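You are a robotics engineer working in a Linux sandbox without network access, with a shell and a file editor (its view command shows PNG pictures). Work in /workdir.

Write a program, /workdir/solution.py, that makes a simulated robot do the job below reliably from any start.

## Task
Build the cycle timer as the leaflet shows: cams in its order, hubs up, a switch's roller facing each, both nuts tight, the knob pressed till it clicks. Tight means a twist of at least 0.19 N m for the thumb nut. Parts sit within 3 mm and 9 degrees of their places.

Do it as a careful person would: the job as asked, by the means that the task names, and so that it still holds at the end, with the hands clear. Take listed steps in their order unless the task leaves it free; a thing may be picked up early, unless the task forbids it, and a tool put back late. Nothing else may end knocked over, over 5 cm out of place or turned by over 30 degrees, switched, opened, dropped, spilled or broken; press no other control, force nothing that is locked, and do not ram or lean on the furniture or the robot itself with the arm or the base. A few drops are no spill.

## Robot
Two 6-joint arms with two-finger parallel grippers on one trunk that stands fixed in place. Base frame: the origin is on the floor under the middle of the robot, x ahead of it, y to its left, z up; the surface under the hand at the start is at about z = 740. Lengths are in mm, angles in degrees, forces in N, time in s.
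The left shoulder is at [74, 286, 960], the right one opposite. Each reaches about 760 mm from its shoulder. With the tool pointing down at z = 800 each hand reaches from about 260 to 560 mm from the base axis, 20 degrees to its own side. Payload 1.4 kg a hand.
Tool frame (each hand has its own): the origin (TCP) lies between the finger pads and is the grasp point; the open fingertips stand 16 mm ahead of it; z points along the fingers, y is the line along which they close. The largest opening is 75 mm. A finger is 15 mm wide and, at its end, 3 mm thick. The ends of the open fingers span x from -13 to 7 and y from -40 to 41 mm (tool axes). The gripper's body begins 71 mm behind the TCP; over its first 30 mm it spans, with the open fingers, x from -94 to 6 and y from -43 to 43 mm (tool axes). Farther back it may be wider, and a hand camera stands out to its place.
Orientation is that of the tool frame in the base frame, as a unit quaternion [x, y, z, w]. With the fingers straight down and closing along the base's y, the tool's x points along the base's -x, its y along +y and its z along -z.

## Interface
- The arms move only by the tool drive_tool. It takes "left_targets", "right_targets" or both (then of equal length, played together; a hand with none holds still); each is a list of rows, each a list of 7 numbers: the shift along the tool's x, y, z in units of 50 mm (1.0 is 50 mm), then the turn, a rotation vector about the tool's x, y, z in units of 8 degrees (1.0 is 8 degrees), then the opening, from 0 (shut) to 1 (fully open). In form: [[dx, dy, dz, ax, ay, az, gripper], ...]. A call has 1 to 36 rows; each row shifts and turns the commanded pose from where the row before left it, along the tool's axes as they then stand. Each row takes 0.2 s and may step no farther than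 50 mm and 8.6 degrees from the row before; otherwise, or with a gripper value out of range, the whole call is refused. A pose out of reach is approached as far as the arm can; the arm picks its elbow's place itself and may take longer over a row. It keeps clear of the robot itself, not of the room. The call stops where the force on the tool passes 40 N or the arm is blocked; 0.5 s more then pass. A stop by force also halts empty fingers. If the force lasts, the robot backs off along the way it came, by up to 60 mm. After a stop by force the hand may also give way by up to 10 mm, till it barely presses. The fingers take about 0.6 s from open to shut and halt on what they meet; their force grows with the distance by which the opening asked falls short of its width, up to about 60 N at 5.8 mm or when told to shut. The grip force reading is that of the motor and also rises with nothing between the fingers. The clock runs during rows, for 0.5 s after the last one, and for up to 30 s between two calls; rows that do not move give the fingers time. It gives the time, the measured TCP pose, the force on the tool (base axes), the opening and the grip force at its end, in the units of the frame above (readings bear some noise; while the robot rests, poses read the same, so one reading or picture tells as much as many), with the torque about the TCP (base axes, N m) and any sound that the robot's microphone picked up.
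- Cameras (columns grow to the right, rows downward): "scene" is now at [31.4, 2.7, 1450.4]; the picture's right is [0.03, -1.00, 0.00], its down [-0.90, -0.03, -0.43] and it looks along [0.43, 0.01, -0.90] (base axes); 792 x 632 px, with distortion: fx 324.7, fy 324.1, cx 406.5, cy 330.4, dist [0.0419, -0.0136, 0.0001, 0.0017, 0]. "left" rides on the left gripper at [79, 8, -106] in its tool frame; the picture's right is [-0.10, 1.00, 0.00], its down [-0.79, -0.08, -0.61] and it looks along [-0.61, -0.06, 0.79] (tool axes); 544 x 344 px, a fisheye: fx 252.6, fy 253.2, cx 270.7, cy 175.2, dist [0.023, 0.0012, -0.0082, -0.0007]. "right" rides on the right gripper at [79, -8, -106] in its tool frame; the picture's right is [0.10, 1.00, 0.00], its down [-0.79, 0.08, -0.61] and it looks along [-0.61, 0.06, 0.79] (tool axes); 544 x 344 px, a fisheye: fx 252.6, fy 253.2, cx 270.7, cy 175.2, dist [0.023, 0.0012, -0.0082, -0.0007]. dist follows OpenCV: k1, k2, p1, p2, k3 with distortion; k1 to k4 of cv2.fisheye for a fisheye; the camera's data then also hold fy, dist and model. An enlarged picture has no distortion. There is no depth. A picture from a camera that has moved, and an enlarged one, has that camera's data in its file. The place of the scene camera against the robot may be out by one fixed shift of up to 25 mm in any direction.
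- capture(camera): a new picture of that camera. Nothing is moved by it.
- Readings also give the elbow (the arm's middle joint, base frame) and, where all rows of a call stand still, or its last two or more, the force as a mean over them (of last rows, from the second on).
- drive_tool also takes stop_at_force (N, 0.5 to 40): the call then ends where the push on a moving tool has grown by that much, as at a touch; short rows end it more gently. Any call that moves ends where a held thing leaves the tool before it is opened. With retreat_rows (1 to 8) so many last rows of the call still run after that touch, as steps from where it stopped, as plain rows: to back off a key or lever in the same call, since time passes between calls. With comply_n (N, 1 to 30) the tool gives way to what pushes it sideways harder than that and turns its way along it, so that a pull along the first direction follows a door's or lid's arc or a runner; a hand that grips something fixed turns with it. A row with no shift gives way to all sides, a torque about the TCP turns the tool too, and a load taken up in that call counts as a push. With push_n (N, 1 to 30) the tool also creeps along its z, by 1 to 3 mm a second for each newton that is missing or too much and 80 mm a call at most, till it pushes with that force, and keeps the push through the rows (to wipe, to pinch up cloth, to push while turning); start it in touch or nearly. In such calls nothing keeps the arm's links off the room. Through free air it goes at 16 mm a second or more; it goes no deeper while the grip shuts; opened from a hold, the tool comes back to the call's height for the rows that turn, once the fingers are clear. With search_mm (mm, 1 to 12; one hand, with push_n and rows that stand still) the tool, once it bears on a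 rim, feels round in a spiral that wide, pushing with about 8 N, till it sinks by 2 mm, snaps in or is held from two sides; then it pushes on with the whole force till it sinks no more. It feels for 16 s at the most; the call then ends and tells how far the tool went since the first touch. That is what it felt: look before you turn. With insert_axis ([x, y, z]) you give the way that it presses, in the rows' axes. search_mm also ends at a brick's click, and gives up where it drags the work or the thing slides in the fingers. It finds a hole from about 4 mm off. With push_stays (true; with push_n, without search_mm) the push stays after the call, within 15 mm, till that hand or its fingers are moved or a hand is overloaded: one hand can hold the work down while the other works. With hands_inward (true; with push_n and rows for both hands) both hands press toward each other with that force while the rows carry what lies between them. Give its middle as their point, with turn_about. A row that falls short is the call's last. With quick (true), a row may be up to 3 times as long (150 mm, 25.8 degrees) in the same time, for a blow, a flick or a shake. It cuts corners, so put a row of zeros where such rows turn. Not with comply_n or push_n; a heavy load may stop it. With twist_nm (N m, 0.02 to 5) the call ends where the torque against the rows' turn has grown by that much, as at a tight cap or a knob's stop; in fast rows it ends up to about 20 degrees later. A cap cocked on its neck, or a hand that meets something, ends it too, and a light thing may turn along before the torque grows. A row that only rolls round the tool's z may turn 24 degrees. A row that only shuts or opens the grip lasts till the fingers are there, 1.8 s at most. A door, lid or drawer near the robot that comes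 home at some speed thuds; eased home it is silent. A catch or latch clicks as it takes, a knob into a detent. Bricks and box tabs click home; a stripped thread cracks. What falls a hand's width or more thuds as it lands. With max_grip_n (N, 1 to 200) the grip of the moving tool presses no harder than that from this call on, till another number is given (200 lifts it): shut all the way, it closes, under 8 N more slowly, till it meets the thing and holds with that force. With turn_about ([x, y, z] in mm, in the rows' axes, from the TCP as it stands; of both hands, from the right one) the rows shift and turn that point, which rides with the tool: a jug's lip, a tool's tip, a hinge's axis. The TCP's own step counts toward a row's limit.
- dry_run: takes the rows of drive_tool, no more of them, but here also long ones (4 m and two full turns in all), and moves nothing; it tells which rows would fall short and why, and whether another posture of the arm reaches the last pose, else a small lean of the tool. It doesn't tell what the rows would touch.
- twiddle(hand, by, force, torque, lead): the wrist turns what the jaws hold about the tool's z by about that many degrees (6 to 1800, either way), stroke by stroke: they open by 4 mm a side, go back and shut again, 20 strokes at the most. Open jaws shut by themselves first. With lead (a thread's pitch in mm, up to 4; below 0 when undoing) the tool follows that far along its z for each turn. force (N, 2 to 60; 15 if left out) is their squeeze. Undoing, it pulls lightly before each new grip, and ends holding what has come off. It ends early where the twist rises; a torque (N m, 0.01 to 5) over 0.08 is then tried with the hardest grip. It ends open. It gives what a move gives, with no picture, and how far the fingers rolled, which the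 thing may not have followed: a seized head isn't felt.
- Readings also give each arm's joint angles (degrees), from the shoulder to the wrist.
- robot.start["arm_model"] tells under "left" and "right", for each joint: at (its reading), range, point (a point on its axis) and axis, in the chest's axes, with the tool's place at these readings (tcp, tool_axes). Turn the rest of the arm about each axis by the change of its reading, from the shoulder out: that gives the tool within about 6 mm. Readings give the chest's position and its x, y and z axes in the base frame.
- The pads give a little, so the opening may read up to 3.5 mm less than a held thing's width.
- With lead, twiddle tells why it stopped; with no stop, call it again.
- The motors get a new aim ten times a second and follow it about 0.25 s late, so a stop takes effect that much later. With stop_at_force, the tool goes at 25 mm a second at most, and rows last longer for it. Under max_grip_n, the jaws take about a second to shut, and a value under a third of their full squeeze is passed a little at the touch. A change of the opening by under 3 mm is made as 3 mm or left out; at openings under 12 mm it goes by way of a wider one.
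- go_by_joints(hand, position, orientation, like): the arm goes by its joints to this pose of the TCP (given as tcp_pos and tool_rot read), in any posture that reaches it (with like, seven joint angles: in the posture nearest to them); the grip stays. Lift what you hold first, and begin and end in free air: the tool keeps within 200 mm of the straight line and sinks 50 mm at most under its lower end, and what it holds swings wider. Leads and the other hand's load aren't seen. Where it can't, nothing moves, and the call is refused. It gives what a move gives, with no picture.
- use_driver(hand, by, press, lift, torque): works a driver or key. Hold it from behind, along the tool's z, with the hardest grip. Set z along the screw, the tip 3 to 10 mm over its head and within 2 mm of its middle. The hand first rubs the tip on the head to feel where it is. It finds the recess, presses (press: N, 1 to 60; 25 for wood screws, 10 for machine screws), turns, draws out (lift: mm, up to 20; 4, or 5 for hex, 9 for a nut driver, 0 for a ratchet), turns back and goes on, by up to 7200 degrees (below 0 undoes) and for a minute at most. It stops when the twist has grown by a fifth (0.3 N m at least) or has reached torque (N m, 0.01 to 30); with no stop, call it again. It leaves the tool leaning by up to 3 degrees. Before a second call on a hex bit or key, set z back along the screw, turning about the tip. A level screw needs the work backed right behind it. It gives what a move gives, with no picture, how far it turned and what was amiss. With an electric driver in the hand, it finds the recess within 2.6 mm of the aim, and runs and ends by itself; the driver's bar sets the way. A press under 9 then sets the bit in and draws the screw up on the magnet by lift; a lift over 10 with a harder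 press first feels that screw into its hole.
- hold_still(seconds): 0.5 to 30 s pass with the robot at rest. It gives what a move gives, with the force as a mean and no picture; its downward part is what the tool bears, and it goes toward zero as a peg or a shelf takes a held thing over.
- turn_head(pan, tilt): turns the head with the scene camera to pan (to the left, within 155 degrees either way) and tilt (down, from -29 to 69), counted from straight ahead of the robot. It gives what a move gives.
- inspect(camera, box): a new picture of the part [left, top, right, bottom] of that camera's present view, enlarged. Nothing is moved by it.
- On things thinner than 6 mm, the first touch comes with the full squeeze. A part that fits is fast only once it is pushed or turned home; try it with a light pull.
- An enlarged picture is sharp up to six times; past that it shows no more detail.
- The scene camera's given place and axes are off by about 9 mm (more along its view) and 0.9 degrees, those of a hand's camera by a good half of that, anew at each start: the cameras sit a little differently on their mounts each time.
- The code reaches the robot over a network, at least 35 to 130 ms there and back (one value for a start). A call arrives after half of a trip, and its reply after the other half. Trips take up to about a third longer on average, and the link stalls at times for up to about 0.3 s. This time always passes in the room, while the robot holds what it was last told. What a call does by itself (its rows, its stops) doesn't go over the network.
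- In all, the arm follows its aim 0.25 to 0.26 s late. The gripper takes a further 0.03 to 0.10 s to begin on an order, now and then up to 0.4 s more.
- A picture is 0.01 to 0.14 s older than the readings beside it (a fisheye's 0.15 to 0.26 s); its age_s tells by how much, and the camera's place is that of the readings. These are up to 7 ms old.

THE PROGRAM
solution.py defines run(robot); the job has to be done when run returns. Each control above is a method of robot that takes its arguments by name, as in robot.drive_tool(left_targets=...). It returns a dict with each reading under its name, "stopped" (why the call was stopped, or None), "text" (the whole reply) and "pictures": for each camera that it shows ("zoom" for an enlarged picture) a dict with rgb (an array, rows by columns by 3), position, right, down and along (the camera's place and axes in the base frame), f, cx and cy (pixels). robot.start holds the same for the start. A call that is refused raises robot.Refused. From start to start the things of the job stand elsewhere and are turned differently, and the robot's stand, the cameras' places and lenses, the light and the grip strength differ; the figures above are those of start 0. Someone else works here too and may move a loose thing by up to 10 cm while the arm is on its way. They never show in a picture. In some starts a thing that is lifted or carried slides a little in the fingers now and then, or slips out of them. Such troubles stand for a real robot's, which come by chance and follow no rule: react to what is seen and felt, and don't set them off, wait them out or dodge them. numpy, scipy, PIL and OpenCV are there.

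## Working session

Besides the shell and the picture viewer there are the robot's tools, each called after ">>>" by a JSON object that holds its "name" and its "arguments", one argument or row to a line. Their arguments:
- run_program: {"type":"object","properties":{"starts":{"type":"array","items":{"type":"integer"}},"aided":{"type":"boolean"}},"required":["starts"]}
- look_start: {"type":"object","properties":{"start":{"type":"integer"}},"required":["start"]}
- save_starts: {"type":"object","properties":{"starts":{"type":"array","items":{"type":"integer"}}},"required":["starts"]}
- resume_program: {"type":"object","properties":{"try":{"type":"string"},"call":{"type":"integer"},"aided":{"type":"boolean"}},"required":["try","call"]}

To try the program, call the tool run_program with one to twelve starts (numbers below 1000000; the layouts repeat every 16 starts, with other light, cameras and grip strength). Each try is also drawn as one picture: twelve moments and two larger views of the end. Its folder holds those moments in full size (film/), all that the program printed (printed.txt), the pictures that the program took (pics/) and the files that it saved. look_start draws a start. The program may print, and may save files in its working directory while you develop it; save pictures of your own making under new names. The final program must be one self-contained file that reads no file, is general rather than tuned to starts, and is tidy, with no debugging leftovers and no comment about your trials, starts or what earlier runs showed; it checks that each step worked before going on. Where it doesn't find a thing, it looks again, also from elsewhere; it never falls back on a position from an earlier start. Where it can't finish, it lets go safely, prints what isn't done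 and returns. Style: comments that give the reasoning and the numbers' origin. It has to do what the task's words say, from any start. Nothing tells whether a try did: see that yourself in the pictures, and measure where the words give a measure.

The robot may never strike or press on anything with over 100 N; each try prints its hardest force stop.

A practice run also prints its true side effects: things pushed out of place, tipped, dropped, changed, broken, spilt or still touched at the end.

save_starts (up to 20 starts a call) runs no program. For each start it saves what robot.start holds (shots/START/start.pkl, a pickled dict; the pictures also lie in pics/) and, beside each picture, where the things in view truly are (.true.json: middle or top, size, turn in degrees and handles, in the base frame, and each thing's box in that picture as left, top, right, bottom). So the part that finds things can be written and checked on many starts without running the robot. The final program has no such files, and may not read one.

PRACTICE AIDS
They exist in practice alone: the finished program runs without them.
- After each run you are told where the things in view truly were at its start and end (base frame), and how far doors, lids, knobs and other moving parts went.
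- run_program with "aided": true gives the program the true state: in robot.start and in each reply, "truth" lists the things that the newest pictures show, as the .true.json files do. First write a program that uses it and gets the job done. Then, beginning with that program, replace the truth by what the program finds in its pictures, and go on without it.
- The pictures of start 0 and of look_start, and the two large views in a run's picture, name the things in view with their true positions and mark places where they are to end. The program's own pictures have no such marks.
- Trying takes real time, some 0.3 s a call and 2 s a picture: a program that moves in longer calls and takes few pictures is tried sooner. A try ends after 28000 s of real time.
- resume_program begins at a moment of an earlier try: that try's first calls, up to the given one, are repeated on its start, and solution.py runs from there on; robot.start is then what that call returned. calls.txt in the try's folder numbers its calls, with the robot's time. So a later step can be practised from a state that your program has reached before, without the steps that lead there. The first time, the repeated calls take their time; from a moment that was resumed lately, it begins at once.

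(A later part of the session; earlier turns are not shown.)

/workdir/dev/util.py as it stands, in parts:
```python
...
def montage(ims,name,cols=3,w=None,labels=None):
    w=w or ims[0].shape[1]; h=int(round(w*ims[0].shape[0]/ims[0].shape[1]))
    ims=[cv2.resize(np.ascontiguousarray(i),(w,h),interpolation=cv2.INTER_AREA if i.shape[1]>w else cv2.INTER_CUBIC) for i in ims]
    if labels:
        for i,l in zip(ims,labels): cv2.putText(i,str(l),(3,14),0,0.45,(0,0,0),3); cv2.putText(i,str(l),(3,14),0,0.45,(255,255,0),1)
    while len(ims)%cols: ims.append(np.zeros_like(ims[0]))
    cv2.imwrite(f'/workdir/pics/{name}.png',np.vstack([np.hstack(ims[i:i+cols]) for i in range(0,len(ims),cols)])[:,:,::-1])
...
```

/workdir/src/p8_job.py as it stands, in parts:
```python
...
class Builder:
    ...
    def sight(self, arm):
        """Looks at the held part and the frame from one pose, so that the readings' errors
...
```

>>> {"name": "run_program", "arguments": {
  "starts": [48,50,51,53,54,55,56,57,58,61,62,63]
}}

```text
start 48: the program ran to its end; ended at 1539 s after 916 calls; force stops 0; side effects: none; picture: runs/024_start48/film.png
truly, at the start (base frame, mm): timer frame middle [448.0, 14.0, 799.0], turned 131.0 degrees; ratchet wheel middle [318.0, 16.0, 744.0], turned -158.0 degrees; switch spacer middle [571.0, -214.0, 744.0], turned 139.0 degrees; blue cam middle [278.0, 90.0, 745.0], turned -17.0 degrees; micro switch middle [483.0, -384.0, 745.0], turned 2.0 degrees; green cam middle [467.0, 185.0, 745.0], turned 134.0 degrees; micro switch middle [648.0, -400.0, 745.0], turned -89.0 degrees; yellow cam middle [196.0, 8.0, 745.0], turned -48.0 degrees; micro switch middle [483.0, -217.0, 745.0], turned -71.0 degrees; red cam middle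 [363.0, 112.0, 745.0], turned 26.0 degrees; micro switch middle [451.0, -298.0, 745.0], turned 66.0 degrees; white cam middle [366.0, 253.0, 745.0], turned 134.0 degrees; micro switch middle [614.0, -288.0, 745.0], turned 174.0 degrees; top plate middle [635.0, -162.0, 753.0], turned -63.0 degrees; cycle dial middle [195.0, 238.0, 744.0], turned -60.0 degrees; thumb nut middle [579.0, -22.0, 748.0], turned 22.0 degrees
truly, at the end (base frame, mm): timer frame middle [448.0, 14.0, 799.0], turned 130.0 degrees; ratchet wheel middle [461.0, -1.0, 774.0], turned 130.0 degrees; switch spacer middle [431.0, 35.0, 774.0], turned -50.0 degrees; blue cam middle [461.0, -1.0, 783.0], turned 130.0 degrees; micro switch middle [432.0, 33.0, 794.0], turned 130.0 degrees; green cam middle [461.0, -1.0, 794.0], turned 130.0 degrees; micro switch middle [432.0, 32.0, 827.0], turned 130.0 degrees; yellow cam middle [461.0, -1.0, 805.0], turned 131.0 degrees; micro switch middle [432.0, 32.0, 783.0], turned 130.0 degrees; red cam middle [460.0, -1.0, 816.0], turned 131.0 degrees; micro switch middle [432.0, 32.0, 805.0], turned 131.0 degrees; white cam middle [462.0, 0.0, 827.0], turned 131.0 degrees; micro switch middle [431.0, 32.0, 816.0], turned 130.0 degrees; top plate middle [447.0, 14.0, 835.0], turned 130.0 degrees; cycle dial middle [461.0, -1.0, 841.0], turned 131.0 degrees; thumb nut middle [492.0, -38.0, 845.0], turned 2.0 degrees
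The cycle timer is built.
steps left 0 sim 1539 real 5896 cpu 116

start 50: the program ran to its end; ended at 1602 s after 975 calls; force stops 0; side effects: none; picture: runs/024_start50/film.png
truly, at the start (base frame, mm): timer frame middle [514.0, 145.0, 799.0], turned 96.0 degrees; ratchet wheel middle [332.0, 66.0, 744.0], turned 143.0 degrees; switch spacer middle [387.0, 216.0, 744.0], turned -54.0 degrees; blue cam middle [641.0, 323.0, 745.0], turned -126.0 degrees; micro switch middle [465.0, -18.0, 745.0], turned 66.0 degrees; green cam middle [619.0, 75.0, 745.0], turned 31.0 degrees; micro switch middle [285.0, -12.0, 745.0], turned -116.0 degrees; yellow cam middle [611.0, 447.0, 745.0], turned -142.0 degrees; micro switch middle [362.0, -151.0, 745.0], turned -82.0 degrees; red cam middle [685.0, 155.0, 745.0], turned -71.0 degrees; micro switch middle [390.0, -282.0, 745.0], turned -17.0 degrees; white cam middle [585.0, 281.0, 745.0], turned -118.0 degrees; micro switch middle [492.0, -232.0, 745.0], turned 100.0 degrees; top plate middle [561.0, -101.0, 753.0], turned -117.0 degrees; cycle dial middle [762.0, 210.0, 744.0], turned 24.0 degrees; thumb nut middle [408.0, 25.0, 748.0], turned 77.0 degrees
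truly, at the end (base frame, mm): timer frame middle [514.0, 145.0, 799.0], turned 95.0 degrees; ratchet wheel middle [516.0, 125.0, 774.0], turned 95.0 degrees; switch spacer middle [511.0, 171.0, 774.0], turned 95.0 degrees; blue cam middle [516.0, 125.0, 783.0], turned 95.0 degrees; micro switch middle [512.0, 169.0, 794.0], turned 95.0 degrees; green cam middle [516.0, 125.0, 794.0], turned 95.0 degrees; micro switch middle [512.0, 169.0, 783.0], turned 95.0 degrees; yellow cam middle [516.0, 125.0, 805.0], turned 93.0 degrees; micro switch middle [512.0, 169.0, 827.0], turned 95.0 degrees; red cam middle [516.0, 125.0, 816.0], turned 93.0 degrees; micro switch middle [512.0, 169.0, 805.0], turned 95.0 degrees; white cam middle [517.0, 125.0, 827.0], turned 93.0 degrees; micro switch middle [511.0, 169.0, 816.0], turned 95.0 degrees; top plate middle [513.0, 145.0, 835.0], turned 95.0 degrees; cycle dial middle [515.0, 125.0, 841.0], turned 95.0 degrees; thumb nut middle [520.0, 77.0, 845.0], turned -134.0 degrees
At the knob: the knob is not seen in the fingers
The cycle timer is built.
steps left 0 sim 1602 real 6241 cpu 121

start 51: the program ran to its end; ended at 2916 s after 2121 calls; force stops 0; side effects: none; picture: runs/024_start51/film.png
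truly, at the start (base frame, mm): timer frame middle [429.0, 178.0, 799.0], turned -68.0 degrees; ratchet wheel middle [277.0, 286.0, 744.0], turned -37.0 degrees; switch spacer middle [278.0, 184.0, 744.0], turned -61.0 degrees; blue cam middle [551.0, 257.0, 745.0], turned -129.0 degrees; micro switch middle [563.0, -141.0, 745.0], turned 6.0 degrees; green cam middle [549.0, 399.0, 745.0], turned 6.0 degrees; micro switch middle [503.0, -60.0, 745.0], turned -82.0 degrees; yellow cam middle [317.0, 370.0, 745.0], turned -89.0 degrees; micro switch middle [537.0, 177.0, 745.0], turned 54.0 degrees; red cam middle [404.0, 323.0, 745.0], turned 35.0 degrees; micro switch middle [312.0, -141.0, 745.0], turned 178.0 degrees; white cam middle [523.0, 478.0, 745.0], turned 77.0 degrees; micro switch middle [432.0, -118.0, 745.0], turned -43.0 degrees; top plate middle [587.0, 32.0, 753.0], turned -108.0 degrees; cycle dial middle [345.0, 559.0, 744.0], turned -99.0 degrees; thumb nut middle [330.0, -46.0, 748.0], turned -175.0 degrees
truly, at the end (base frame, mm): timer frame middle [429.0, 178.0, 799.0], turned -68.0 degrees; ratchet wheel middle [421.0, 197.0, 774.0], turned -68.0 degrees; switch spacer middle [438.0, 153.0, 774.0], turned -67.0 degrees; blue cam middle [421.0, 197.0, 783.0], turned -68.0 degrees; micro switch middle [438.0, 156.0, 827.0], turned -68.0 degrees; green cam middle [421.0, 197.0, 794.0], turned -68.0 degrees; micro switch middle [438.0, 156.0, 816.0], turned -68.0 degrees; yellow cam middle [421.0, 197.0, 805.0], turned -68.0 degrees; micro switch middle [438.0, 156.0, 783.0], turned -67.0 degrees; red cam middle [422.0, 197.0, 816.0], turned -68.0 degrees; micro switch middle [437.0, 156.0, 794.0], turned -67.0 degrees; white cam middle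 [420.0, 196.0, 827.0], turned -67.0 degrees; micro switch middle [438.0, 156.0, 805.0], turned -66.0 degrees; top plate middle [428.0, 179.0, 835.0], turned -68.0 degrees; cycle dial middle [345.0, 559.0, 744.0], turned -99.0 degrees; thumb nut middle [371.0, 184.0, 751.0], turned -80.0 degrees
At the thumb nut: the left arm was stopped: stopped in row 5 (left hand): the held thing left the tool; the commanded pose is now the measured one
At the thumb nut: the thumb nut was not found
At the thumb nut: the thumb nut was not found
At the thumb nut: the thumb nut was not found
At the thumb nut: the thumb nut was not found
At the thumb nut: the thumb nut was not found
At the thumb nut: the thumb nut was not found
At the thumb nut: the thumb nut was not found
At the thumb nut: the thumb nut was not found
Stopped, because the thumb nut was not found. Not done: thumb nut, dial, knob.
steps left 3 sim 2916 real 5984 cpu 201

start 53: the program ran to its end; ended at 1347 s after 847 calls; force stops 0; side effects: none; picture: runs/024_start53/film.png
truly, at the start (base frame, mm): timer frame middle [467.0, 150.0, 799.0], turned -93.0 degrees; ratchet wheel middle [317.0, 209.0, 744.0], turned -92.0 degrees; switch spacer middle [395.0, -40.0, 744.0], turned -167.0 degrees; blue cam middle [332.0, 297.0, 745.0], turned -86.0 degrees; micro switch middle [366.0, 47.0, 745.0], turned 149.0 degrees; green cam middle [597.0, 302.0, 745.0], turned -93.0 degrees; micro switch middle [501.0, -235.0, 745.0], turned 121.0 degrees; yellow cam middle [434.0, 444.0, 745.0], turned -51.0 degrees; micro switch middle [389.0, -191.0, 745.0], turned -173.0 degrees; red cam middle [613.0, 112.0, 745.0], turned -62.0 degrees; micro switch middle [260.0, -127.0, 745.0], turned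 -72.0 degrees; white cam middle [652.0, 385.0, 745.0], turned -83.0 degrees; micro switch middle [310.0, -55.0, 745.0], turned -70.0 degrees; top plate middle [523.0, -59.0, 753.0], turned -107.0 degrees; cycle dial middle [449.0, 529.0, 744.0], turned -85.0 degrees; thumb nut middle [608.0, 203.0, 748.0], turned 152.0 degrees
truly, at the end (base frame, mm): timer frame middle [467.0, 150.0, 799.0], turned -93.0 degrees; ratchet wheel middle [468.0, 170.0, 774.0], turned -93.0 degrees; switch spacer middle [466.0, 123.0, 774.0], turned 88.0 degrees; blue cam middle [468.0, 170.0, 783.0], turned -93.0 degrees; micro switch middle [466.0, 126.0, 794.0], turned -93.0 degrees; green cam middle [468.0, 170.0, 794.0], turned -93.0 degrees; micro switch middle [466.0, 126.0, 816.0], turned -93.0 degrees; yellow cam middle [468.0, 170.0, 805.0], turned -93.0 degrees; micro switch middle [466.0, 125.0, 827.0], turned -93.0 degrees; red cam middle [468.0, 170.0, 816.0], turned -93.0 degrees; micro switch middle [466.0, 126.0, 805.0], turned -93.0 degrees; white cam middle [466.0, 170.0, 827.0], turned -93.0 degrees; micro switch middle [466.0, 126.0, 783.0], turned -92.0 degrees; top plate middle [467.0, 150.0, 835.0], turned -93.0 degrees; cycle dial middle [468.0, 170.0, 841.0], turned -93.0 degrees; thumb nut middle [470.0, 218.0, 845.0], turned 87.0 degrees
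The cycle timer is built.
steps left 0 sim 1346 real 5160 cpu 107

start 54: the program ran to its end; ended at 1253 s after 804 calls; force stops 0; side effects: none; picture: runs/024_start54/film.png
truly, at the start (base frame, mm): timer frame middle [377.0, 137.0, 799.0], turned -85.0 degrees; ratchet wheel middle [430.0, 297.0, 744.0], turned 82.0 degrees; switch spacer middle [575.0, -140.0, 744.0], turned -37.0 degrees; blue cam middle [387.0, 424.0, 745.0], turned -51.0 degrees; micro switch middle [403.0, -12.0, 745.0], turned -61.0 degrees; green cam middle [280.0, 158.0, 745.0], turned 47.0 degrees; micro switch middle [312.0, -131.0, 745.0], turned 58.0 degrees; yellow cam middle [281.0, 249.0, 745.0], turned -86.0 degrees; micro switch middle [322.0, -42.0, 745.0], turned -160.0 degrees; red cam middle [536.0, 157.0, 745.0], turned 137.0 degrees; micro switch middle [237.0, -105.0, 745.0], turned -74.0 degrees; white cam middle [472.0, 386.0, 745.0], turned -68.0 degrees; micro switch middle [365.0, -266.0, 745.0], turned 45.0 degrees; top plate middle [479.0, -38.0, 753.0], turned -81.0 degrees; cycle dial middle [357.0, 516.0, 744.0], turned -128.0 degrees; thumb nut middle [472.0, 136.0, 748.0], turned -97.0 degrees
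truly, at the end (base frame, mm): timer frame middle [377.0, 137.0, 799.0], turned -85.0 degrees; ratchet wheel middle [375.0, 157.0, 774.0], turned -85.0 degrees; switch spacer middle [379.0, 110.0, 774.0], turned 95.0 degrees; blue cam middle [375.0, 157.0, 783.0], turned -86.0 degrees; micro switch middle [379.0, 113.0, 816.0], turned -85.0 degrees; green cam middle [375.0, 157.0, 794.0], turned -86.0 degrees; micro switch middle [379.0, 113.0, 805.0], turned -85.0 degrees; yellow cam middle [375.0, 157.0, 805.0], turned -86.0 degrees; micro switch middle [379.0, 113.0, 783.0], turned -85.0 degrees; red cam middle [375.0, 157.0, 816.0], turned -86.0 degrees; micro switch middle [379.0, 113.0, 794.0], turned -84.0 degrees; white cam middle [373.0, 157.0, 827.0], turned -86.0 degrees; micro switch middle [379.0, 113.0, 827.0], turned -85.0 degrees; top plate middle [376.0, 138.0, 835.0], turned -85.0 degrees; cycle dial middle [375.0, 157.0, 841.0], turned -85.0 degrees; thumb nut middle [371.0, 205.0, 845.0], turned 57.0 degrees
The cycle timer is built.
steps left 0 sim 1253 real 5160 cpu 113

start 55: the program ran to its end; ended at 1434 s after 893 calls; force stops 0; side effects: none; picture: runs/024_start55/film.png
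truly, at the start (base frame, mm): timer frame middle [416.0, 198.0, 799.0], turned -83.0 degrees; ratchet wheel middle [297.0, 318.0, 744.0], turned -87.0 degrees; switch spacer middle [544.0, -171.0, 744.0], turned 9.0 degrees; blue cam middle [413.0, 450.0, 745.0], turned -83.0 degrees; micro switch middle [628.0, -102.0, 745.0], turned 149.0 degrees; green cam middle [520.0, 170.0, 745.0], turned 67.0 degrees; micro switch middle [225.0, -164.0, 745.0], turned 96.0 degrees; yellow cam middle [567.0, 386.0, 745.0], turned -98.0 degrees; micro switch middle [363.0, -215.0, 745.0], turned -91.0 degrees; red cam middle [516.0, 267.0, 745.0], turned -58.0 degrees; micro switch middle [265.0, 89.0, 745.0], turned -67.0 degrees; white cam middle [437.0, 38.0, 745.0], turned -55.0 degrees; micro switch middle [428.0, -67.0, 745.0], turned 101.0 degrees; top plate middle [498.0, -74.0, 753.0], turned -89.0 degrees; cycle dial middle [498.0, 413.0, 744.0], turned -102.0 degrees; thumb nut middle [356.0, 66.0, 748.0], turned -32.0 degrees
truly, at the end (base frame, mm): timer frame middle [416.0, 198.0, 799.0], turned -83.0 degrees; ratchet wheel middle [414.0, 217.0, 774.0], turned -83.0 degrees; switch spacer middle [420.0, 171.0, 774.0], turned -83.0 degrees; blue cam middle [414.0, 217.0, 783.0], turned -83.0 degrees; micro switch middle [419.0, 174.0, 827.0], turned -83.0 degrees; green cam middle [414.0, 217.0, 794.0], turned -83.0 degrees; micro switch middle [419.0, 174.0, 816.0], turned -84.0 degrees; yellow cam middle [414.0, 218.0, 805.0], turned -83.0 degrees; micro switch middle [419.0, 174.0, 794.0], turned -83.0 degrees; red cam middle [414.0, 217.0, 816.0], turned -83.0 degrees; micro switch middle [419.0, 174.0, 783.0], turned -83.0 degrees; white cam middle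 [413.0, 218.0, 827.0], turned -83.0 degrees; micro switch middle [419.0, 174.0, 805.0], turned -84.0 degrees; top plate middle [416.0, 198.0, 835.0], turned -83.0 degrees; cycle dial middle [414.0, 217.0, 841.0], turned -84.0 degrees; thumb nut middle [424.0, 130.0, 845.0], turned -4.0 degrees
At the top plate: the right arm was stopped: stopped in row 5 (right hand): the held thing left the tool; the commanded pose is now the measured one
At the top plate: the top plate is not seen in the fingers
At the thumb nut: the thumb nut is not seen in the fingers
The cycle timer is built.
steps left 0 sim 1434 real 5756 cpu 115

start 56: the program ran to its end; ended at 1325 s after 829 calls; force stops 0; side effects: none; picture: runs/024_start56/film.png
truly, at the start (base frame, mm): timer frame middle [406.0, 170.0, 799.0], turned -96.0 degrees; ratchet wheel middle [268.0, 216.0, 744.0], turned 25.0 degrees; switch spacer middle [208.0, -168.0, 744.0], turned 75.0 degrees; blue cam middle [548.0, 407.0, 745.0], turned -173.0 degrees; micro switch middle [395.0, 36.0, 745.0], turned -139.0 degrees; green cam middle [529.0, 328.0, 745.0], turned 63.0 degrees; micro switch middle [337.0, -113.0, 745.0], turned 121.0 degrees; yellow cam middle [324.0, 461.0, 745.0], turned -90.0 degrees; micro switch middle [330.0, -194.0, 745.0], turned 13.0 degrees; red cam middle [288.0, 38.0, 745.0], turned 57.0 degrees; micro switch middle [213.0, 47.0, 745.0], turned -135.0 degrees; white cam middle [523.0, 76.0, 745.0], turned -96.0 degrees; micro switch middle [399.0, -228.0, 745.0], turned -142.0 degrees; top plate middle [491.0, -59.0, 753.0], turned -96.0 degrees; cycle dial middle [451.0, 369.0, 744.0], turned -132.0 degrees; thumb nut middle [544.0, 132.0, 748.0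], turned 101.0 degrees
truly, at the end (base frame, mm): timer frame middle [406.0, 170.0, 799.0], turned -96.0 degrees; ratchet wheel middle [408.0, 190.0, 774.0], turned -96.0 degrees; switch spacer middle [404.0, 143.0, 774.0], turned -96.0 degrees; blue cam middle [408.0, 190.0, 783.0], turned -96.0 degrees; micro switch middle [403.0, 146.0, 783.0], turned -94.0 degrees; green cam middle [408.0, 190.0, 794.0], turned -96.0 degrees; micro switch middle [404.0, 146.0, 794.0], turned -96.0 degrees; yellow cam middle [408.0, 190.0, 805.0], turned -96.0 degrees; micro switch middle [403.0, 146.0, 805.0], turned -95.0 degrees; red cam middle [408.0, 190.0, 816.0], turned -96.0 degrees; micro switch middle [404.0, 146.0, 816.0], turned -96.0 degrees; white cam middle [407.0, 189.0, 827.0], turned -96.0 degrees; micro switch middle [404.0, 146.0, 827.0], turned -96.0 degrees; top plate middle [406.0, 169.0, 835.0], turned -96.0 degrees; cycle dial middle [409.0, 190.0, 841.0], turned -96.0 degrees; thumb nut middle [414.0, 237.0, 845.0], turned 97.0 degrees
The cycle timer is built.
steps left 0 sim 1324 real 5352 cpu 107

start 57: the program ran to its end; ended at 1401 s after 898 calls; force stops 0; side effects: none; picture: runs/024_start57/film.png
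truly, at the start (base frame, mm): timer frame middle [421.0, 165.0, 799.0], turned -93.0 degrees; ratchet wheel middle [539.0, 106.0, 744.0], turned 13.0 degrees; switch spacer middle [301.0, -192.0, 744.0], turned 171.0 degrees; blue cam middle [459.0, 410.0, 745.0], turned -77.0 degrees; micro switch middle [522.0, 196.0, 745.0], turned -14.0 degrees; green cam middle [549.0, 301.0, 745.0], turned -102.0 degrees; micro switch middle [288.0, 220.0, 745.0], turned -92.0 degrees; yellow cam middle [360.0, 438.0, 745.0], turned -78.0 degrees; micro switch middle [308.0, 88.0, 745.0], turned 39.0 degrees; red cam middle [396.0, 305.0, 745.0], turned 153.0 degrees; micro switch middle [380.0, -205.0, 745.0], turned -9.0 degrees; white cam middle [468.0, 340.0, 745.0], turned 83.0 degrees; micro switch middle [567.0, -205.0, 745.0], turned -164.0 degrees; top plate middle [478.0, -85.0, 753.0], turned -132.0 degrees; cycle dial middle [334.0, 542.0, 744.0], turned -136.0 degrees; thumb nut middle [231.0, 74.0, 748.0], turned -114.0 degrees
truly, at the end (base frame, mm): timer frame middle [421.0, 165.0, 799.0], turned -93.0 degrees; ratchet wheel middle [421.0, 185.0, 774.0], turned -93.0 degrees; switch spacer middle [419.0, 139.0, 774.0], turned -93.0 degrees; blue cam middle [421.0, 185.0, 783.0], turned -93.0 degrees; micro switch middle [419.0, 142.0, 816.0], turned -93.0 degrees; green cam middle [421.0, 185.0, 794.0], turned -93.0 degrees; micro switch middle [419.0, 141.0, 783.0], turned -93.0 degrees; yellow cam middle [421.0, 185.0, 805.0], turned -93.0 degrees; micro switch middle [419.0, 141.0, 794.0], turned -93.0 degrees; red cam middle [421.0, 185.0, 816.0], turned -93.0 degrees; micro switch middle [419.0, 141.0, 805.0], turned -93.0 degrees; white cam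 middle [419.0, 185.0, 827.0], turned -93.0 degrees; micro switch middle [419.0, 142.0, 827.0], turned -93.0 degrees; top plate middle [420.0, 165.0, 835.0], turned -93.0 degrees; cycle dial middle [422.0, 185.0, 841.0], turned -93.0 degrees; thumb nut middle [424.0, 233.0, 845.0], turned -58.0 degrees
The cycle timer is built.
steps left 0 sim 1401 real 5735 cpu 115

start 58: the program ran to its end; ended at 1348 s after 802 calls; force stops 0; side effects: none; picture: runs/024_start58/film.png
truly, at the start (base frame, mm): timer frame middle [485.0, 150.0, 799.0], turned -88.0 degrees; ratchet wheel middle [518.0, 416.0, 744.0], turned -119.0 degrees; switch spacer middle [495.0, -168.0, 744.0], turned -93.0 degrees; blue cam middle [418.0, 369.0, 745.0], turned -72.0 degrees; micro switch middle [574.0, 98.0, 745.0], turned 163.0 degrees; green cam middle [432.0, 271.0, 745.0], turned 94.0 degrees; micro switch middle [301.0, -53.0, 745.0], turned 172.0 degrees; yellow cam middle [252.0, 324.0, 745.0], turned -43.0 degrees; micro switch middle [399.0, -85.0, 745.0], turned 117.0 degrees; red cam middle [381.0, 102.0, 745.0], turned 70.0 degrees; micro switch middle [293.0, 103.0, 745.0], turned 161.0 degrees; white cam middle [390.0, 193.0, 745.0], turned -121.0 degrees; micro switch middle [348.0, -225.0, 745.0], turned -70.0 degrees; top plate middle [570.0, -53.0, 753.0], turned -60.0 degrees; cycle dial middle [309.0, 507.0, 744.0], turned -140.0 degrees; thumb nut middle [269.0, 21.0, 748.0], turned -162.0 degrees
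truly, at the end (base frame, mm): timer frame middle [485.0, 150.0, 799.0], turned -88.0 degrees; ratchet wheel middle [485.0, 170.0, 774.0], turned -88.0 degrees; switch spacer middle [486.0, 123.0, 774.0], turned -87.0 degrees; blue cam middle [484.0, 170.0, 783.0], turned -87.0 degrees; micro switch middle [486.0, 126.0, 827.0], turned -88.0 degrees; green cam middle [485.0, 170.0, 794.0], turned -87.0 degrees; micro switch middle [486.0, 126.0, 783.0], turned -86.0 degrees; yellow cam middle [485.0, 170.0, 805.0], turned -87.0 degrees; micro switch middle [486.0, 125.0, 805.0], turned -87.0 degrees; red cam middle [485.0, 170.0, 816.0], turned -87.0 degrees; micro switch middle [486.0, 125.0, 794.0], turned -88.0 degrees; white cam middle [483.0, 170.0, 827.0], turned -87.0 degrees; micro switch middle [486.0, 126.0, 816.0], turned -88.0 degrees; top plate middle [486.0, 150.0, 835.0], turned -88.0 degrees; cycle dial middle [485.0, 170.0, 841.0], turned -88.0 degrees; thumb nut middle [482.0, 218.0, 845.0], turned -100.0 degrees
The cycle timer is built.
steps left 0 sim 1348 real 5167 cpu 103

start 61: the program ran to its end; ended at 1564 s after 989 calls; force stops 1, the hardest at 40 N; side effects: none; picture: runs/024_start61/film.png
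truly, at the start (base frame, mm): timer frame middle [415.0, 206.0, 799.0], turned -177.0 degrees; ratchet wheel middle [223.0, 223.0, 744.0], turned -35.0 degrees; switch spacer middle [206.0, -117.0, 744.0], turned -147.0 degrees; blue cam middle [367.0, 397.0, 745.0], turned -34.0 degrees; micro switch middle [370.0, -155.0, 745.0], turned -148.0 degrees; green cam middle [450.0, 62.0, 745.0], turned -27.0 degrees; micro switch middle [248.0, 4.0, 745.0], turned -1.0 degrees; yellow cam middle [251.0, 309.0, 745.0], turned -75.0 degrees; micro switch middle [344.0, 93.0, 745.0], turned -82.0 degrees; red cam middle [398.0, 302.0, 745.0], turned 165.0 degrees; micro switch middle [329.0, -40.0, 745.0], turned -161.0 degrees; white cam middle [273.0, 125.0, 745.0], turned -125.0 degrees; micro switch middle [338.0, -227.0, 745.0], turned -106.0 degrees; top plate middle [463.0, -63.0, 753.0], turned -95.0 degrees; cycle dial middle [424.0, 492.0, 744.0], turned -104.0 degrees; thumb nut middle [188.0, 43.0, 748.0], turned -4.0 degrees
truly, at the end (base frame, mm): timer frame middle [415.0, 206.0, 799.0], turned -178.0 degrees; ratchet wheel middle [435.0, 207.0, 774.0], turned -178.0 degrees; switch spacer middle [388.0, 206.0, 774.0], turned 2.0 degrees; blue cam middle [435.0, 207.0, 783.0], turned -178.0 degrees; micro switch middle [391.0, 205.0, 816.0], turned -178.0 degrees; green cam middle [435.0, 207.0, 794.0], turned -178.0 degrees; micro switch middle [391.0, 205.0, 827.0], turned -178.0 degrees; yellow cam middle [435.0, 207.0, 805.0], turned -177.0 degrees; micro switch middle [390.0, 206.0, 794.0], turned -178.0 degrees; red cam middle [435.0, 207.0, 816.0], turned -177.0 degrees; micro switch middle [390.0, 205.0, 783.0], turned -178.0 degrees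; white cam middle [435.0, 208.0, 827.0], turned -178.0 degrees; micro switch middle [391.0, 205.0, 805.0], turned -178.0 degrees; top plate middle [415.0, 207.0, 835.0], turned -178.0 degrees; cycle dial middle [435.0, 207.0, 841.0], turned -177.0 degrees; thumb nut middle [483.0, 209.0, 845.0], turned 74.0 degrees
At the switch: the left arm was stopped: stopped in row 6 (left hand): the force on the tool passed its limit at 40 N (the readings are from after the stop); the commanded pose is now the measured one
The cycle timer is built.
steps left 0 sim 1564 real 6223 cpu 125

start 62: the program ran to its end; ended at 1685 s after 1028 calls; force stops 0; side effects: none; picture: runs/024_start62/film.png
truly, at the start (base frame, mm): timer frame middle [393.0, 104.0, 799.0], turned 21.0 degrees; ratchet wheel middle [270.0, 55.0, 744.0], turned -52.0 degrees; switch spacer middle [369.0, -186.0, 744.0], turned 105.0 degrees; blue cam middle [220.0, 144.0, 745.0], turned -29.0 degrees; micro switch middle [573.0, -223.0, 745.0], turned -179.0 degrees; green cam middle [369.0, 229.0, 745.0], turned -125.0 degrees; micro switch middle [400.0, -324.0, 745.0], turned -68.0 degrees; yellow cam middle [182.0, 202.0, 745.0], turned -59.0 degrees; micro switch middle [643.0, -107.0, 745.0], turned 94.0 degrees; red cam middle [301.0, 197.0, 745.0], turned 22.0 degrees; micro switch middle [323.0, -126.0, 745.0], turned -77.0 degrees; white cam middle [322.0, 316.0, 745.0], turned -67.0 degrees; micro switch middle [341.0, -39.0, 745.0], turned 119.0 degrees; top plate middle [482.0, -72.0, 753.0], turned -53.0 degrees; cycle dial middle [248.0, 355.0, 744.0], turned -72.0 degrees; thumb nut middle [516.0, -10.0, 748.0], turned -37.0 degrees
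truly, at the end (base frame, mm): timer frame middle [393.0, 104.0, 799.0], turned 20.0 degrees; ratchet wheel middle [375.0, 98.0, 774.0], turned 20.0 degrees; switch spacer middle [418.0, 114.0, 774.0], turned 20.0 degrees; blue cam middle [374.0, 98.0, 783.0], turned 20.0 degrees; micro switch middle [416.0, 112.0, 816.0], turned 20.0 degrees; green cam middle [375.0, 97.0, 794.0], turned 20.0 degrees; micro switch middle [416.0, 112.0, 805.0], turned 20.0 degrees; yellow cam middle [374.0, 97.0, 805.0], turned 20.0 degrees; micro switch middle [415.0, 113.0, 827.0], turned 20.0 degrees; red cam middle [374.0, 98.0, 816.0], turned 20.0 degrees; micro switch middle [416.0, 113.0, 783.0], turned 20.0 degrees; white cam middle [375.0, 95.0, 827.0], turned 20.0 degrees; micro switch middle [416.0, 113.0, 794.0], turned 20.0 degrees; top plate middle [393.0, 104.0, 835.0], turned 20.0 degrees; cycle dial middle [375.0, 97.0, 841.0], turned 20.0 degrees; thumb nut middle [330.0, 81.0, 845.0], turned 28.0 degrees
At the thumb nut: the thumb nut did not go on
At the knob: the knob was lost from sight
At the knob: the knob was lost from sight
At the knob: the knob was lost from sight
At the knob: the knob was lost from sight
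At the knob: the knob was lost from sight
At the knob: the knob was lost from sight
At the knob: the knob was lost from sight
At the knob: the knob was lost from sight
Stopped, because the knob was lost from sight. Not done: knob.
steps left 1 sim 1685 real 6282 cpu 138

start 63: the program ran to its end; ended at 1744 s after 1173 calls; force stops 0; side effects: none; picture: runs/024_start63/film.png
truly, at the start (base frame, mm): timer frame middle [454.0, 166.0, 799.0], turned -99.0 degrees; ratchet wheel middle [278.0, 254.0, 744.0], turned -42.0 degrees; switch spacer middle [344.0, 43.0, 744.0], turned -43.0 degrees; blue cam middle [583.0, 267.0, 745.0], turned 75.0 degrees; micro switch middle [351.0, -160.0, 745.0], turned 57.0 degrees; green cam middle [544.0, 69.0, 745.0], turned -91.0 degrees; micro switch middle [273.0, -19.0, 745.0], turned -94.0 degrees; yellow cam middle [491.0, 334.0, 745.0], turned -100.0 degrees; micro switch middle [353.0, -89.0, 745.0], turned -79.0 degrees; red cam middle [313.0, 129.0, 745.0], turned 171.0 degrees; micro switch middle [237.0, 51.0, 745.0], turned -85.0 degrees; white cam middle [573.0, 434.0, 745.0], turned -103.0 degrees; micro switch middle [562.0, -189.0, 745.0], turned 123.0 degrees; top plate middle [494.0, -70.0, 753.0], turned -96.0 degrees; cycle dial middle [503.0, 440.0, 744.0], turned -103.0 degrees; thumb nut middle [439.0, 358.0, 748.0], turned -127.0 degrees
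truly, at the end (base frame, mm): timer frame middle [454.0, 166.0, 799.0], turned -99.0 degrees; ratchet wheel middle [457.0, 186.0, 774.0], turned -99.0 degrees; switch spacer middle [450.0, 139.0, 774.0], turned -99.0 degrees; blue cam middle [457.0, 186.0, 783.0], turned -99.0 degrees; micro switch middle [450.0, 142.0, 816.0], turned -99.0 degrees; green cam middle [456.0, 185.0, 794.0], turned -99.0 degrees; micro switch middle [451.0, 142.0, 783.0], turned -99.0 degrees; yellow cam middle [456.0, 185.0, 805.0], turned -99.0 degrees; micro switch middle [450.0, 142.0, 805.0], turned -99.0 degrees; red cam middle [456.0, 185.0, 816.0], turned -99.0 degrees; micro switch middle [450.0, 142.0, 794.0], turned -99.0 degrees; white cam middle [455.0, 186.0, 827.0], turned -99.0 degrees; micro switch middle [450.0, 142.0, 827.0], turned -99.0 degrees; top plate middle [453.0, 166.0, 835.0], turned -99.0 degrees; cycle dial middle [503.0, 440.0, 744.0], turned -103.0 degrees; thumb nut middle [443.0, 98.0, 845.0], turned -154.0 degrees
At the thumb nut: the left arm was stopped: stopped in row 5 (left hand): the held thing left the tool; the commanded pose is now the measured one
At the thumb nut: the thumb nut is not on its seat
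At the thumb nut: the thumb nut was not found
At the thumb nut: the thumb nut was not found
At the thumb nut: the thumb nut was not found
At the thumb nut: the thumb nut was not found
At the thumb nut: the thumb nut was not found
At the thumb nut: the thumb nut was not found
Stopped, because the thumb nut was not found. Not done: thumb nut, dial, knob.
steps left 3 sim 1744 real 4680 cpu 132
```

```bash
cd /workdir
for s in 51 63 55 50 61 62; do echo == $s; grep -nE 'TROUBLE|TEXT' runs/024_start$s/dbg.txt | cut -c1-170 | head -7; done
```

```text
== 51
624: 502  726.1 TROUBLE the left arm was stopped: stopped in row 5 (left hand): the held thing left the tool; the commanded pose is now the measured one 
795: 797 1213.5 TROUBLE the thumb nut was not found 
844: 926 1382.3 TROUBLE the thumb nut was not found 
1013:1331 1892.2 TROUBLE the thumb nut was not found 
1062:1460 2061.4 TROUBLE the thumb nut was not found 
1151:1681 2344.4 TROUBLE the thumb nut was not found 
1201:1813 2515.1 TROUBLE the thumb nut was not found 
== 63
738: 624  981.8 TEXT drive_tool heard: thud
739: 624  981.8 TROUBLE the left arm was stopped: stopped in row 5 (left hand): the held thing left the tool; the commanded pose is now the measured one 
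855: 727 1137.1 TROUBLE the thumb nut is not on its seat 
880: 799 1233.3 TROUBLE the thumb nut was not found 
906: 873 1334.1 TROUBLE the thumb nut was not found 
932: 947 1435.2 TROUBLE the thumb nut was not found 
958:1021 1535.8 TROUBLE the thumb nut was not found 
== 55
597: 484  713.4 TROUBLE the right arm was stopped: stopped in row 5 (right hand): the held thing left the tool; the commanded pose is now the measured one 
610: 498  730.8 TROUBLE the top plate is not seen in the fingers 
656: 543  793.8 TROUBLE the thumb nut is not seen in the fingers 
970: 886 1424.1 TEXT drive_tool heard: snap
== 50
987: 917 1518.3 TROUBLE the knob is not seen in the fingers 
1044: 968 1590.2 TEXT drive_tool heard: snap
== 61
284: 220  328.0 TROUBLE the left arm was stopped: stopped in row 6 (left hand): the force on the tool passed its limit at 40 N (the readings are from after the stop); the
1097: 982 1553.5 TEXT drive_tool heard: snap
== 62
766: 638  976.2 TROUBLE the thumb nut did not go on 
1065: 958 1606.7 TROUBLE the knob was lost from sight 
1078: 971 1623.7 TEXT drive_tool heard: snap
1084: 976 1628.8 TROUBLE the knob was lost from sight 
1100: 988 1643.9 TROUBLE the knob was lost from sight 
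1108: 995 1650.3 TROUBLE the knob was lost from sight 
1116:1002 1656.7 TROUBLE the knob was lost from sight 
```

```bash
cd /workdir; f() { echo "== $1"; sed -n $2p runs/024_start$1/dbg.txt | grep -vE 'learn|route|settle|stroke' | cut -c1-${3:-150}; }; f 51 614,630; grep -m1 STOPPED runs/024_start51/dbg.txt | cut -c130-260; f 63 728,745; grep -m1 STOPPED runs/024_start63/dbg.txt | cut -c130-260;  f 63 825,856; f 55 590,612;  grep -m1 STOPPED runs/024_start55/dbg.txt | cut -c130-260; f 55 646,662; f 50 978,992
```

```text
== 51
 494  714.4 fit measure thumb nut score 0.68 n 210 misfit 0.58 spread [ 2.19  2.11  0.91  0.26  0.25 19.75]
 497  720.3 pick off [-0.86  0.94 -0.05 -0.29  0.06 -0.07]
 498  721.5 grip 23.80 24.53 54.70
 500  722.9 fit load thumb nut score 0.64 n 137 [ 0.6  -0.17 -1.07  0.22 -0.14  0.23]
 500  722.9 turn cost 2.10 short 1.00
 502  726.1 STOPPED drive_tool stopped in row 5 (left hand): the held thing left the tool; the commanded pose is now the measured one | time: 726.1 le
 502  726.1 TROUBLE the left arm was stopped: stopped in row 5 (left hand): the held thing left the tool; the commanded pose is now the measured one 
 508  732.4 fit spot thumb nut score 0.51 n 210 0.44 [369.23 188.17 742.  ] 0.01
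 508  732.4 plan thumb nut left cost 3.6 210 (0, 0) [379.39 -51.41] None
 511  739.1 fit measure thumb nut score 0.67 n 210 misfit 0.86 spread [ 2.24  2.13  0.91  0.26  0.25 19.49]
 one | time: 726.1 left_tcp_pos: [435.0, 68.8, 882.0] left_tool_rot: [-0.194, 0.981, 0.004, -0.009] left_force: [-0.2, 0.3, -0.2] l
== 63
 616  970.4 fit measure thumb nut score 0.73 n 234 misfit 0.89 spread [ 2.43  2.1   1.05  0.26  0.26 16.16]
 619  976.3 pick off [-0.45 -0.71  0.88  0.04 -0.12 -0.08]
 620  977.5 grip 23.70 24.54 52.00
 622  979.1 fit load thumb nut score 0.76 n 173 [-0.65  0.51 -1.05  0.08 -0.57 -0.32]
 622  979.1 turn cost 2.67 short 1.00
 624  981.8 STOPPED drive_tool stopped in row 5 (left hand): the held thing left the tool; the commanded pose is now the measured one | time: 981.8 le
 624  981.8 TEXT drive_tool heard: thud
 624  981.8 TROUBLE the left arm was stopped: stopped in row 5 (left hand): the held thing left the tool; the commanded pose is now the measured one 
 638  992.0 fit spot thumb nut score 0.60 n 213 0.54 [553.08  50.96 739.44] -0.08
 638  992.0 survey: missing []
 638  992.0 plan thumb nut left cost 9.7 90 (-10, 0) [553.54  50.96] None
 one | time: 981.8 left_tcp_pos: [495.8, 39.9, 907.8] left_tool_rot: [0.248, 0.933, -0.092, 0.244] left_force: [-1.4, 0.6, -0.9] le
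== 63
 708 1112.7 fit load thumb nut score 0.42 n 130 [-0.08  0.03  0.03  0.19  0.33  0.31]
 709 1112.7 fit measure frame score 0.81 n 375 misfit 0.00 spread [1.28 1.27 0.83 0.25 0.25 0.25]
 709 1112.7 miss 2.13 [1.59 1.42 9.58 0.36 0.5  0.37] height 8.6
 711 1116.0 fit load thumb nut score 0.42 n 130 [-0.07  0.07 -0.07  0.12  0.26  0.23]
 712 1116.0 fit measure frame score 0.82 n 381 misfit 0.00 spread [1.27 1.26 0.84 0.25 0.25 0.25]
 712 1116.0 miss 0.76 [-0.09 -0.75  9.44  0.36 -0.03  0.3 ] height 5.1
 714 1118.2 fit load thumb nut score 0.41 n 130 [ 0.03  0.04  0.06  0.07 -0.27  0.32]
 715 1118.2 fit measure frame score 0.80 n 349 misfit 0.00 spread [1.24 1.22 0.84 0.25 0.25 0.25]
 715 1118.2 CONTACT thumb nut [-0.37 -1.82  5.19 -0.1  -0.03  0.54] depth 5.5 cam [ -8.69 -60.94] (0, 0)
 718 1121.5 fit measure frame score 0.77 n 420 misfit 0.00 spread [1.33 1.32 0.84 0.25 0.25 0.25]
 718 1121.5 fit seat thumb nut score 0.16 n 209 [-0.14 -0.03 -0.55 -0.02 -0.31 -0.02] [0.16 0.1  0.09 0.07 0.04 0.04 0.05 0.06]
 721 1125.6 fit measure frame score 0.68 n 568 misfit 0.00 spread [1.52 1.53 0.98 0.25 0.25 0.25]
 721 1125.6 fit seat thumb nut score 0.07 n 210 [-0.02  0.01 -0.26 -0.02 -0.06 -0.03] [0.07 0.05 0.03 0.03 0.04 0.06 0.06 0.03]
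 724 1130.0 fit measure frame score 0.81 n 551 misfit 0.00 spread [1.52 1.62 0.97 0.25 0.25 0.25]
 724 1130.0 fit seat thumb nut score 0.13 n 208 [-0.1   0.06 -0.53 -0.2  -0.28  0.  ] [0.13 0.1  0.07 0.06 0.05 0.07 0.08 0.09]
 727 1137.1 fit measure frame score 0.82 n 465 misfit 0.00 spread [1.55 1.55 0.84 0.26 0.25 0.25]
 727 1137.1 fit seat thumb nut score 0.12 n 183 [-0.17 -0.04  0.27  0.09 -0.47  0.01] [0.12 0.12 0.12 0.12 0.12 0.11 0.11 0.11]
 727 1137.1 TROUBLE the thumb nut is not on its seat 
== 55
 479  704.1 fit measure top plate score 0.85 n 289 misfit 0.78 spread [2.12 2.25 1.05 0.32 0.32 0.62]
 482  709.9 pick off [ 1.49  0.19  2.04 -0.22  0.22  0.07]
 483  711.6 grip 33.30 34.00 46.90
 484  713.4 STOPPED drive_tool stopped in row 5 (right hand): the held thing left the tool; the commanded pose is now the measured one | time: 713.4 l
 484  713.4 TROUBLE the right arm was stopped: stopped in row 5 (right hand): the held thing left the tool; the commanded pose is now the measured one
 489  718.4 fit spot top plate score 0.78 n 392 0.75 [503.54 -78.3  745.7 ] -89.18
 489  718.4 plan top plate right cost 12.8 180 (10, 0) [502.84 -79.4 ] [280. 135.]
 492  722.3 fit measure top plate score 0.44 n 392 misfit 1.12 spread [1.94 2.06 1.01 0.31 0.3  0.57]
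 495  728.0 pick off [-0.23 -1.48 -0.53  0.2   0.01 -0.06]
 496  729.4 grip 33.70 34.00 47.50
 498  730.8 fit load top plate score 0.35 n 287 [ 0.86 -2.75 -0.07 -0.66 -0.56  0.03]
 498  730.8 TROUBLE the top plate is not seen in the fingers 
 505  739.6 plan top plate left cost 1.6 0 (0, 0) [397.51 -17.09] None
d one | time: 713.4 left_tcp_pos: [40.6, 514.8, 1037.9] left_tool_rot: [0.735, -0.672, -0.067, -0.061] left_force: [0.0, 1.4, 1.1] 
== 55
 534  780.0 ==== STEP 13 thumb nut  real 1823 cpu 87
 534  780.0 plan thumb nut left cost 3.4 270 (0, 0) [355.08  65.84] None
 537  785.1 fit measure thumb nut score 0.66 n 210 misfit 0.61 spread [ 2.14  2.01  0.91  0.26  0.26 18.53]
 540  790.9 pick off [-0.22  0.34  0.39 -0.04 -0.01  0.15]
 541  792.3 grip 24.10 24.54 47.10
 543  793.8 fit load thumb nut score 0.27 n 144 [ 0.8   5.59  2.52 -2.21 -0.09 -0.17]
 543  793.8 TROUBLE the thumb nut is not seen in the fingers 
 550  804.0 plan thumb nut left cost 3.4 180 (0, 0) [340.52  58.7 ] None
 553  809.2 fit measure thumb nut score 0.65 n 210 misfit 0.61 spread [3.37 3.35 0.91 0.26 0.26 3.02]
== 50
 908 1501.5 plan knob left cost 16.8 240 (-10, -5) [633.63 258.13] None
 911 1509.4 fit measure knob score 0.73 n 278 misfit 0.36 spread [ 2.76  2.36  0.88  0.25  0.25 16.21]
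 914 1515.1 pick off [ 1.02 -0.64  0.5   0.04 -0.06 -0.11]
 915 1516.7 grip 25.00 25.33 45.90
 917 1518.3 fit load knob score 0.33 n 178 [ 0.37 -1.14  0.6   0.62 -0.76  0.1 ]
 917 1518.3 TROUBLE the knob is not seen in the fingers 
 924 1527.0 plan knob left cost 7.2 90 (-10, 0) [595.4  298.64] None
 927 1534.6 fit measure knob score 0.69 n 278 misfit 0.41 spread [3.33 3.57 0.87 0.25 0.25 3.02]
```

```bash
cd /workdir; f() { echo "== $1"; sed -n $2p runs/024_start$1/dbg.txt | grep -vE 'learn|route|settle' | cut -c1-${3:-150}; }; f 62 1050,1084 175; f 61 268,290 ; grep -m1 STOPPED runs/024_start61/dbg.txt | cut -c190-400; cd dev; python3 - <<'E'
from util import montage,cv2,glob
fs=[]
for s,ns in ((62,(955,958,961,976)),(55,(492,498,543)),(50,(917,))):
    for n in ns:
        g=sorted(glob.glob('/workdir/runs/024_start%d/ov/%04d*'%(s,n)))
        if g: fs.append(g[-1])
print(fs)
montage([cv2.imread(f)[:,:,::-1] for f in fs],'a',4,400,[f.split('/')[-1] for f in fs])
E
```

```text
== 62
 949 1596.7 fit measure frame score 0.77 n 321 misfit 0.00 spread [1.22 1.31 0.93 0.25 0.25 0.25]
 949 1596.7 miss 0.71 [ 0.48 -0.52 11.76  0.07 -0.12  0.38] height 6.7
 950 1599.1 stroke 2.76 [-0.04  2.37  0.38 -0.49  0.23 -0.02] aim 1.09 [-1.5, 0.5, -0.1]
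 951 1599.1 fit load knob score 0.67 n 166 [-0.02 -0.03 -0.02  0.02  0.09 -0.18]
 952 1599.1 fit measure frame score 0.76 n 315 misfit 0.00 spread [1.18 1.26 0.93 0.25 0.25 0.25]
 952 1599.1 CONTACT knob [-0.4   0.29  4.05  0.85  0.33  0.1 ] depth 9.0 cam [-83.66   4.17] (0, 0)
 955 1602.7 fit measure frame score 0.76 n 371 misfit 0.00 spread [1.28 1.36 0.93 0.25 0.25 0.25]
 955 1602.7 fit seat knob score 0.73 n 279 [ 0.22  0.56  1.86 -0.15  0.26  0.06] [0.73 0.73 0.73 0.73 0.73 0.19 0.18 0.16 0.13]
 958 1606.7 fit measure frame score 0.67 n 498 misfit 0.00 spread [1.3  1.27 0.94 0.25 0.25 0.25]
 958 1606.7 fit seat knob score 0.37 n 277 [ 0.45  0.25  1.94 -0.55  0.51 -0.06] [0.27 0.35 0.37 0.19 0.18 0.11 0.1  0.11 0.08]
 958 1606.7 TROUBLE the knob was lost from sight 
 961 1609.2 fit measure frame score 0.66 n 501 misfit 0.00 spread [1.3  1.27 0.94 0.25 0.25 0.25]
 961 1609.2 fit seat knob score 0.52 n 229 [ 0.51  0.32  1.99 -0.84  0.74 -0.03] [0.26 0.27 0.52 0.2  0.18 0.09 0.11 0.09 0.09]
 964 1611.8 fit measure frame score 0.66 n 502 misfit 0.00 spread [1.3  1.27 0.94 0.25 0.25 0.25]
 964 1611.8 fit seat knob score 0.71 n 229 [ 0.64  0.43  1.99 -1.28  0.72  0.01] [0.29 0.33 0.71 0.35 0.15 0.1  0.1  0.1  0.1 ]
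 967 1618.7 stroke 1.73 [ 0.03  0.87 -0.05 -0.1   0.06 -0.09] aim 1.54 [-0.5, 0.3, 5.4]
 968 1620.0 press 6 [-0.2, -0.2, 7.4] [ 2.   -2.4   1.87 -0.44 -0.33  0.05]
 969 1621.3 press 10 [0.6, -0.3, 11.0] [ 2.92 -4.01  0.84 -0.73 -0.7  -0.07]
 970 1622.5 press 14 [0.4, -0.2, 14.4] [ 3.05 -3.4   0.14 -0.65 -0.6  -0.04]
 971 1623.7 TEXT drive_tool heard: snap
 971 1623.7 press 18 [1.0, 0.2, 20.6] [ 2.05 -2.69 -0.72 -0.35 -0.4   0.06]
 972 1625.0 press 22 [-0.9, -2.4, 21.4] [ 0.95 -1.32 -2.18 -0.11 -0.3  -0.05]
 976 1628.8 fit measure frame score 0.67 n 498 misfit 0.00 spread [1.29 1.26 0.93 0.25 0.25 0.25]
 976 1628.8 fit seat knob score 0.27 n 228 [ 0.11  0.09  0.77 -0.23  0.19 -0.01] [0.27 0.27 0.23 0.2  0.2  0.14 0.12 0.12 0.13]
 976 1628.8 TROUBLE the knob was lost from sight 
== 61
 205  304.8 slid [-0.27 -0.25  8.44  0.09 -0.02  0.08] short 10.00 [0.0, -1.1, 1.1]
 208  308.2 fit measure frame score 0.71 n 821 misfit 0.00 spread [1.39 1.31 0.94 0.26 0.26 0.26]
 208  308.2 fit seat blue cam score 0.71 n 255 [ 0.13  0.11  1.01 -0.19  0.1  -0.49] [0.71 0.71 0.71 0.7  0.33 0.26 0.26 0.26 0.27 0.16]
 208  308.2 ==== STEP 4 switch  real 692 cpu 51
 208  308.2 plan switch left cost 12.6 0 (0, 0) [341.99  94.87] [325. 390.]
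 211  312.5 fit measure switch score 0.65 n 275 misfit 0.34 spread [2.03 2.13 0.92 0.26 0.26 1.36]
 214  318.4 stroke 2.10 [-0.05  0.9   0.11 -0.21  0.   -0.04] aim 1.76 [-1.4, 0.3, 5.3]
 214  318.4 pick off [-1.27  0.26 -0.79 -0.04 -0.14  0.  ]
 215  320.0 grip 35.20 36.00 45.40
 217  321.4 fit load switch score 0.53 n 236 [ 0.45 -0.02 -0.79  0.18 -0.61  0.01]
 220  328.0 STOPPED drive_tool stopped in row 6 (left hand): the force on the tool passed its limit at 40 N (the readings are from after the stop); th
 220  328.0 TROUBLE the left arm was stopped: stopped in row 6 (left hand): the force on the tool passed its limit at 40 N (the readings are from afte
 229  341.8 plan switch left cost 12.6 0 (0, 0) [324.77 390.24] [325. 390.]
 232  344.4 fit measure switch score 0.71 n 274 misfit 0.09 spread [3.54 3.69 0.95 0.26 0.28 3.02]
e | time: 328.0 left_tcp_pos: [332.1, 381.2, 756.9] left_tool_rot: [0.66, 0.751, 0.008, 0.019] left_force: [1.6, -0.2, 3.6] left_ft_torque: [-0.07, 0.02, 0.02] left_width: 35.2 left_grasp_force: 45.9 left_joint 
['/workdir/runs/024_start62/ov/0955_seat_knob.jpg', '/workdir/runs/024_start62/ov/0958_seat_knob.jpg', '/workdir/runs/024_start62/ov/0961_seat_knob.jpg', '/workdir/runs/024_start62/ov/0976_seat_knob.jpg', '/workdir/runs/024_start55/ov/0492_measure_top_plate.jpg', '/workdir/runs/024_start55/ov/0498_load_top_plate.jpg', '/workdir/runs/024_start55/ov/0543_load_thumb_nut.jpg', '/workdir/runs/024_start50/ov/0917_load_knob.jpg']
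```

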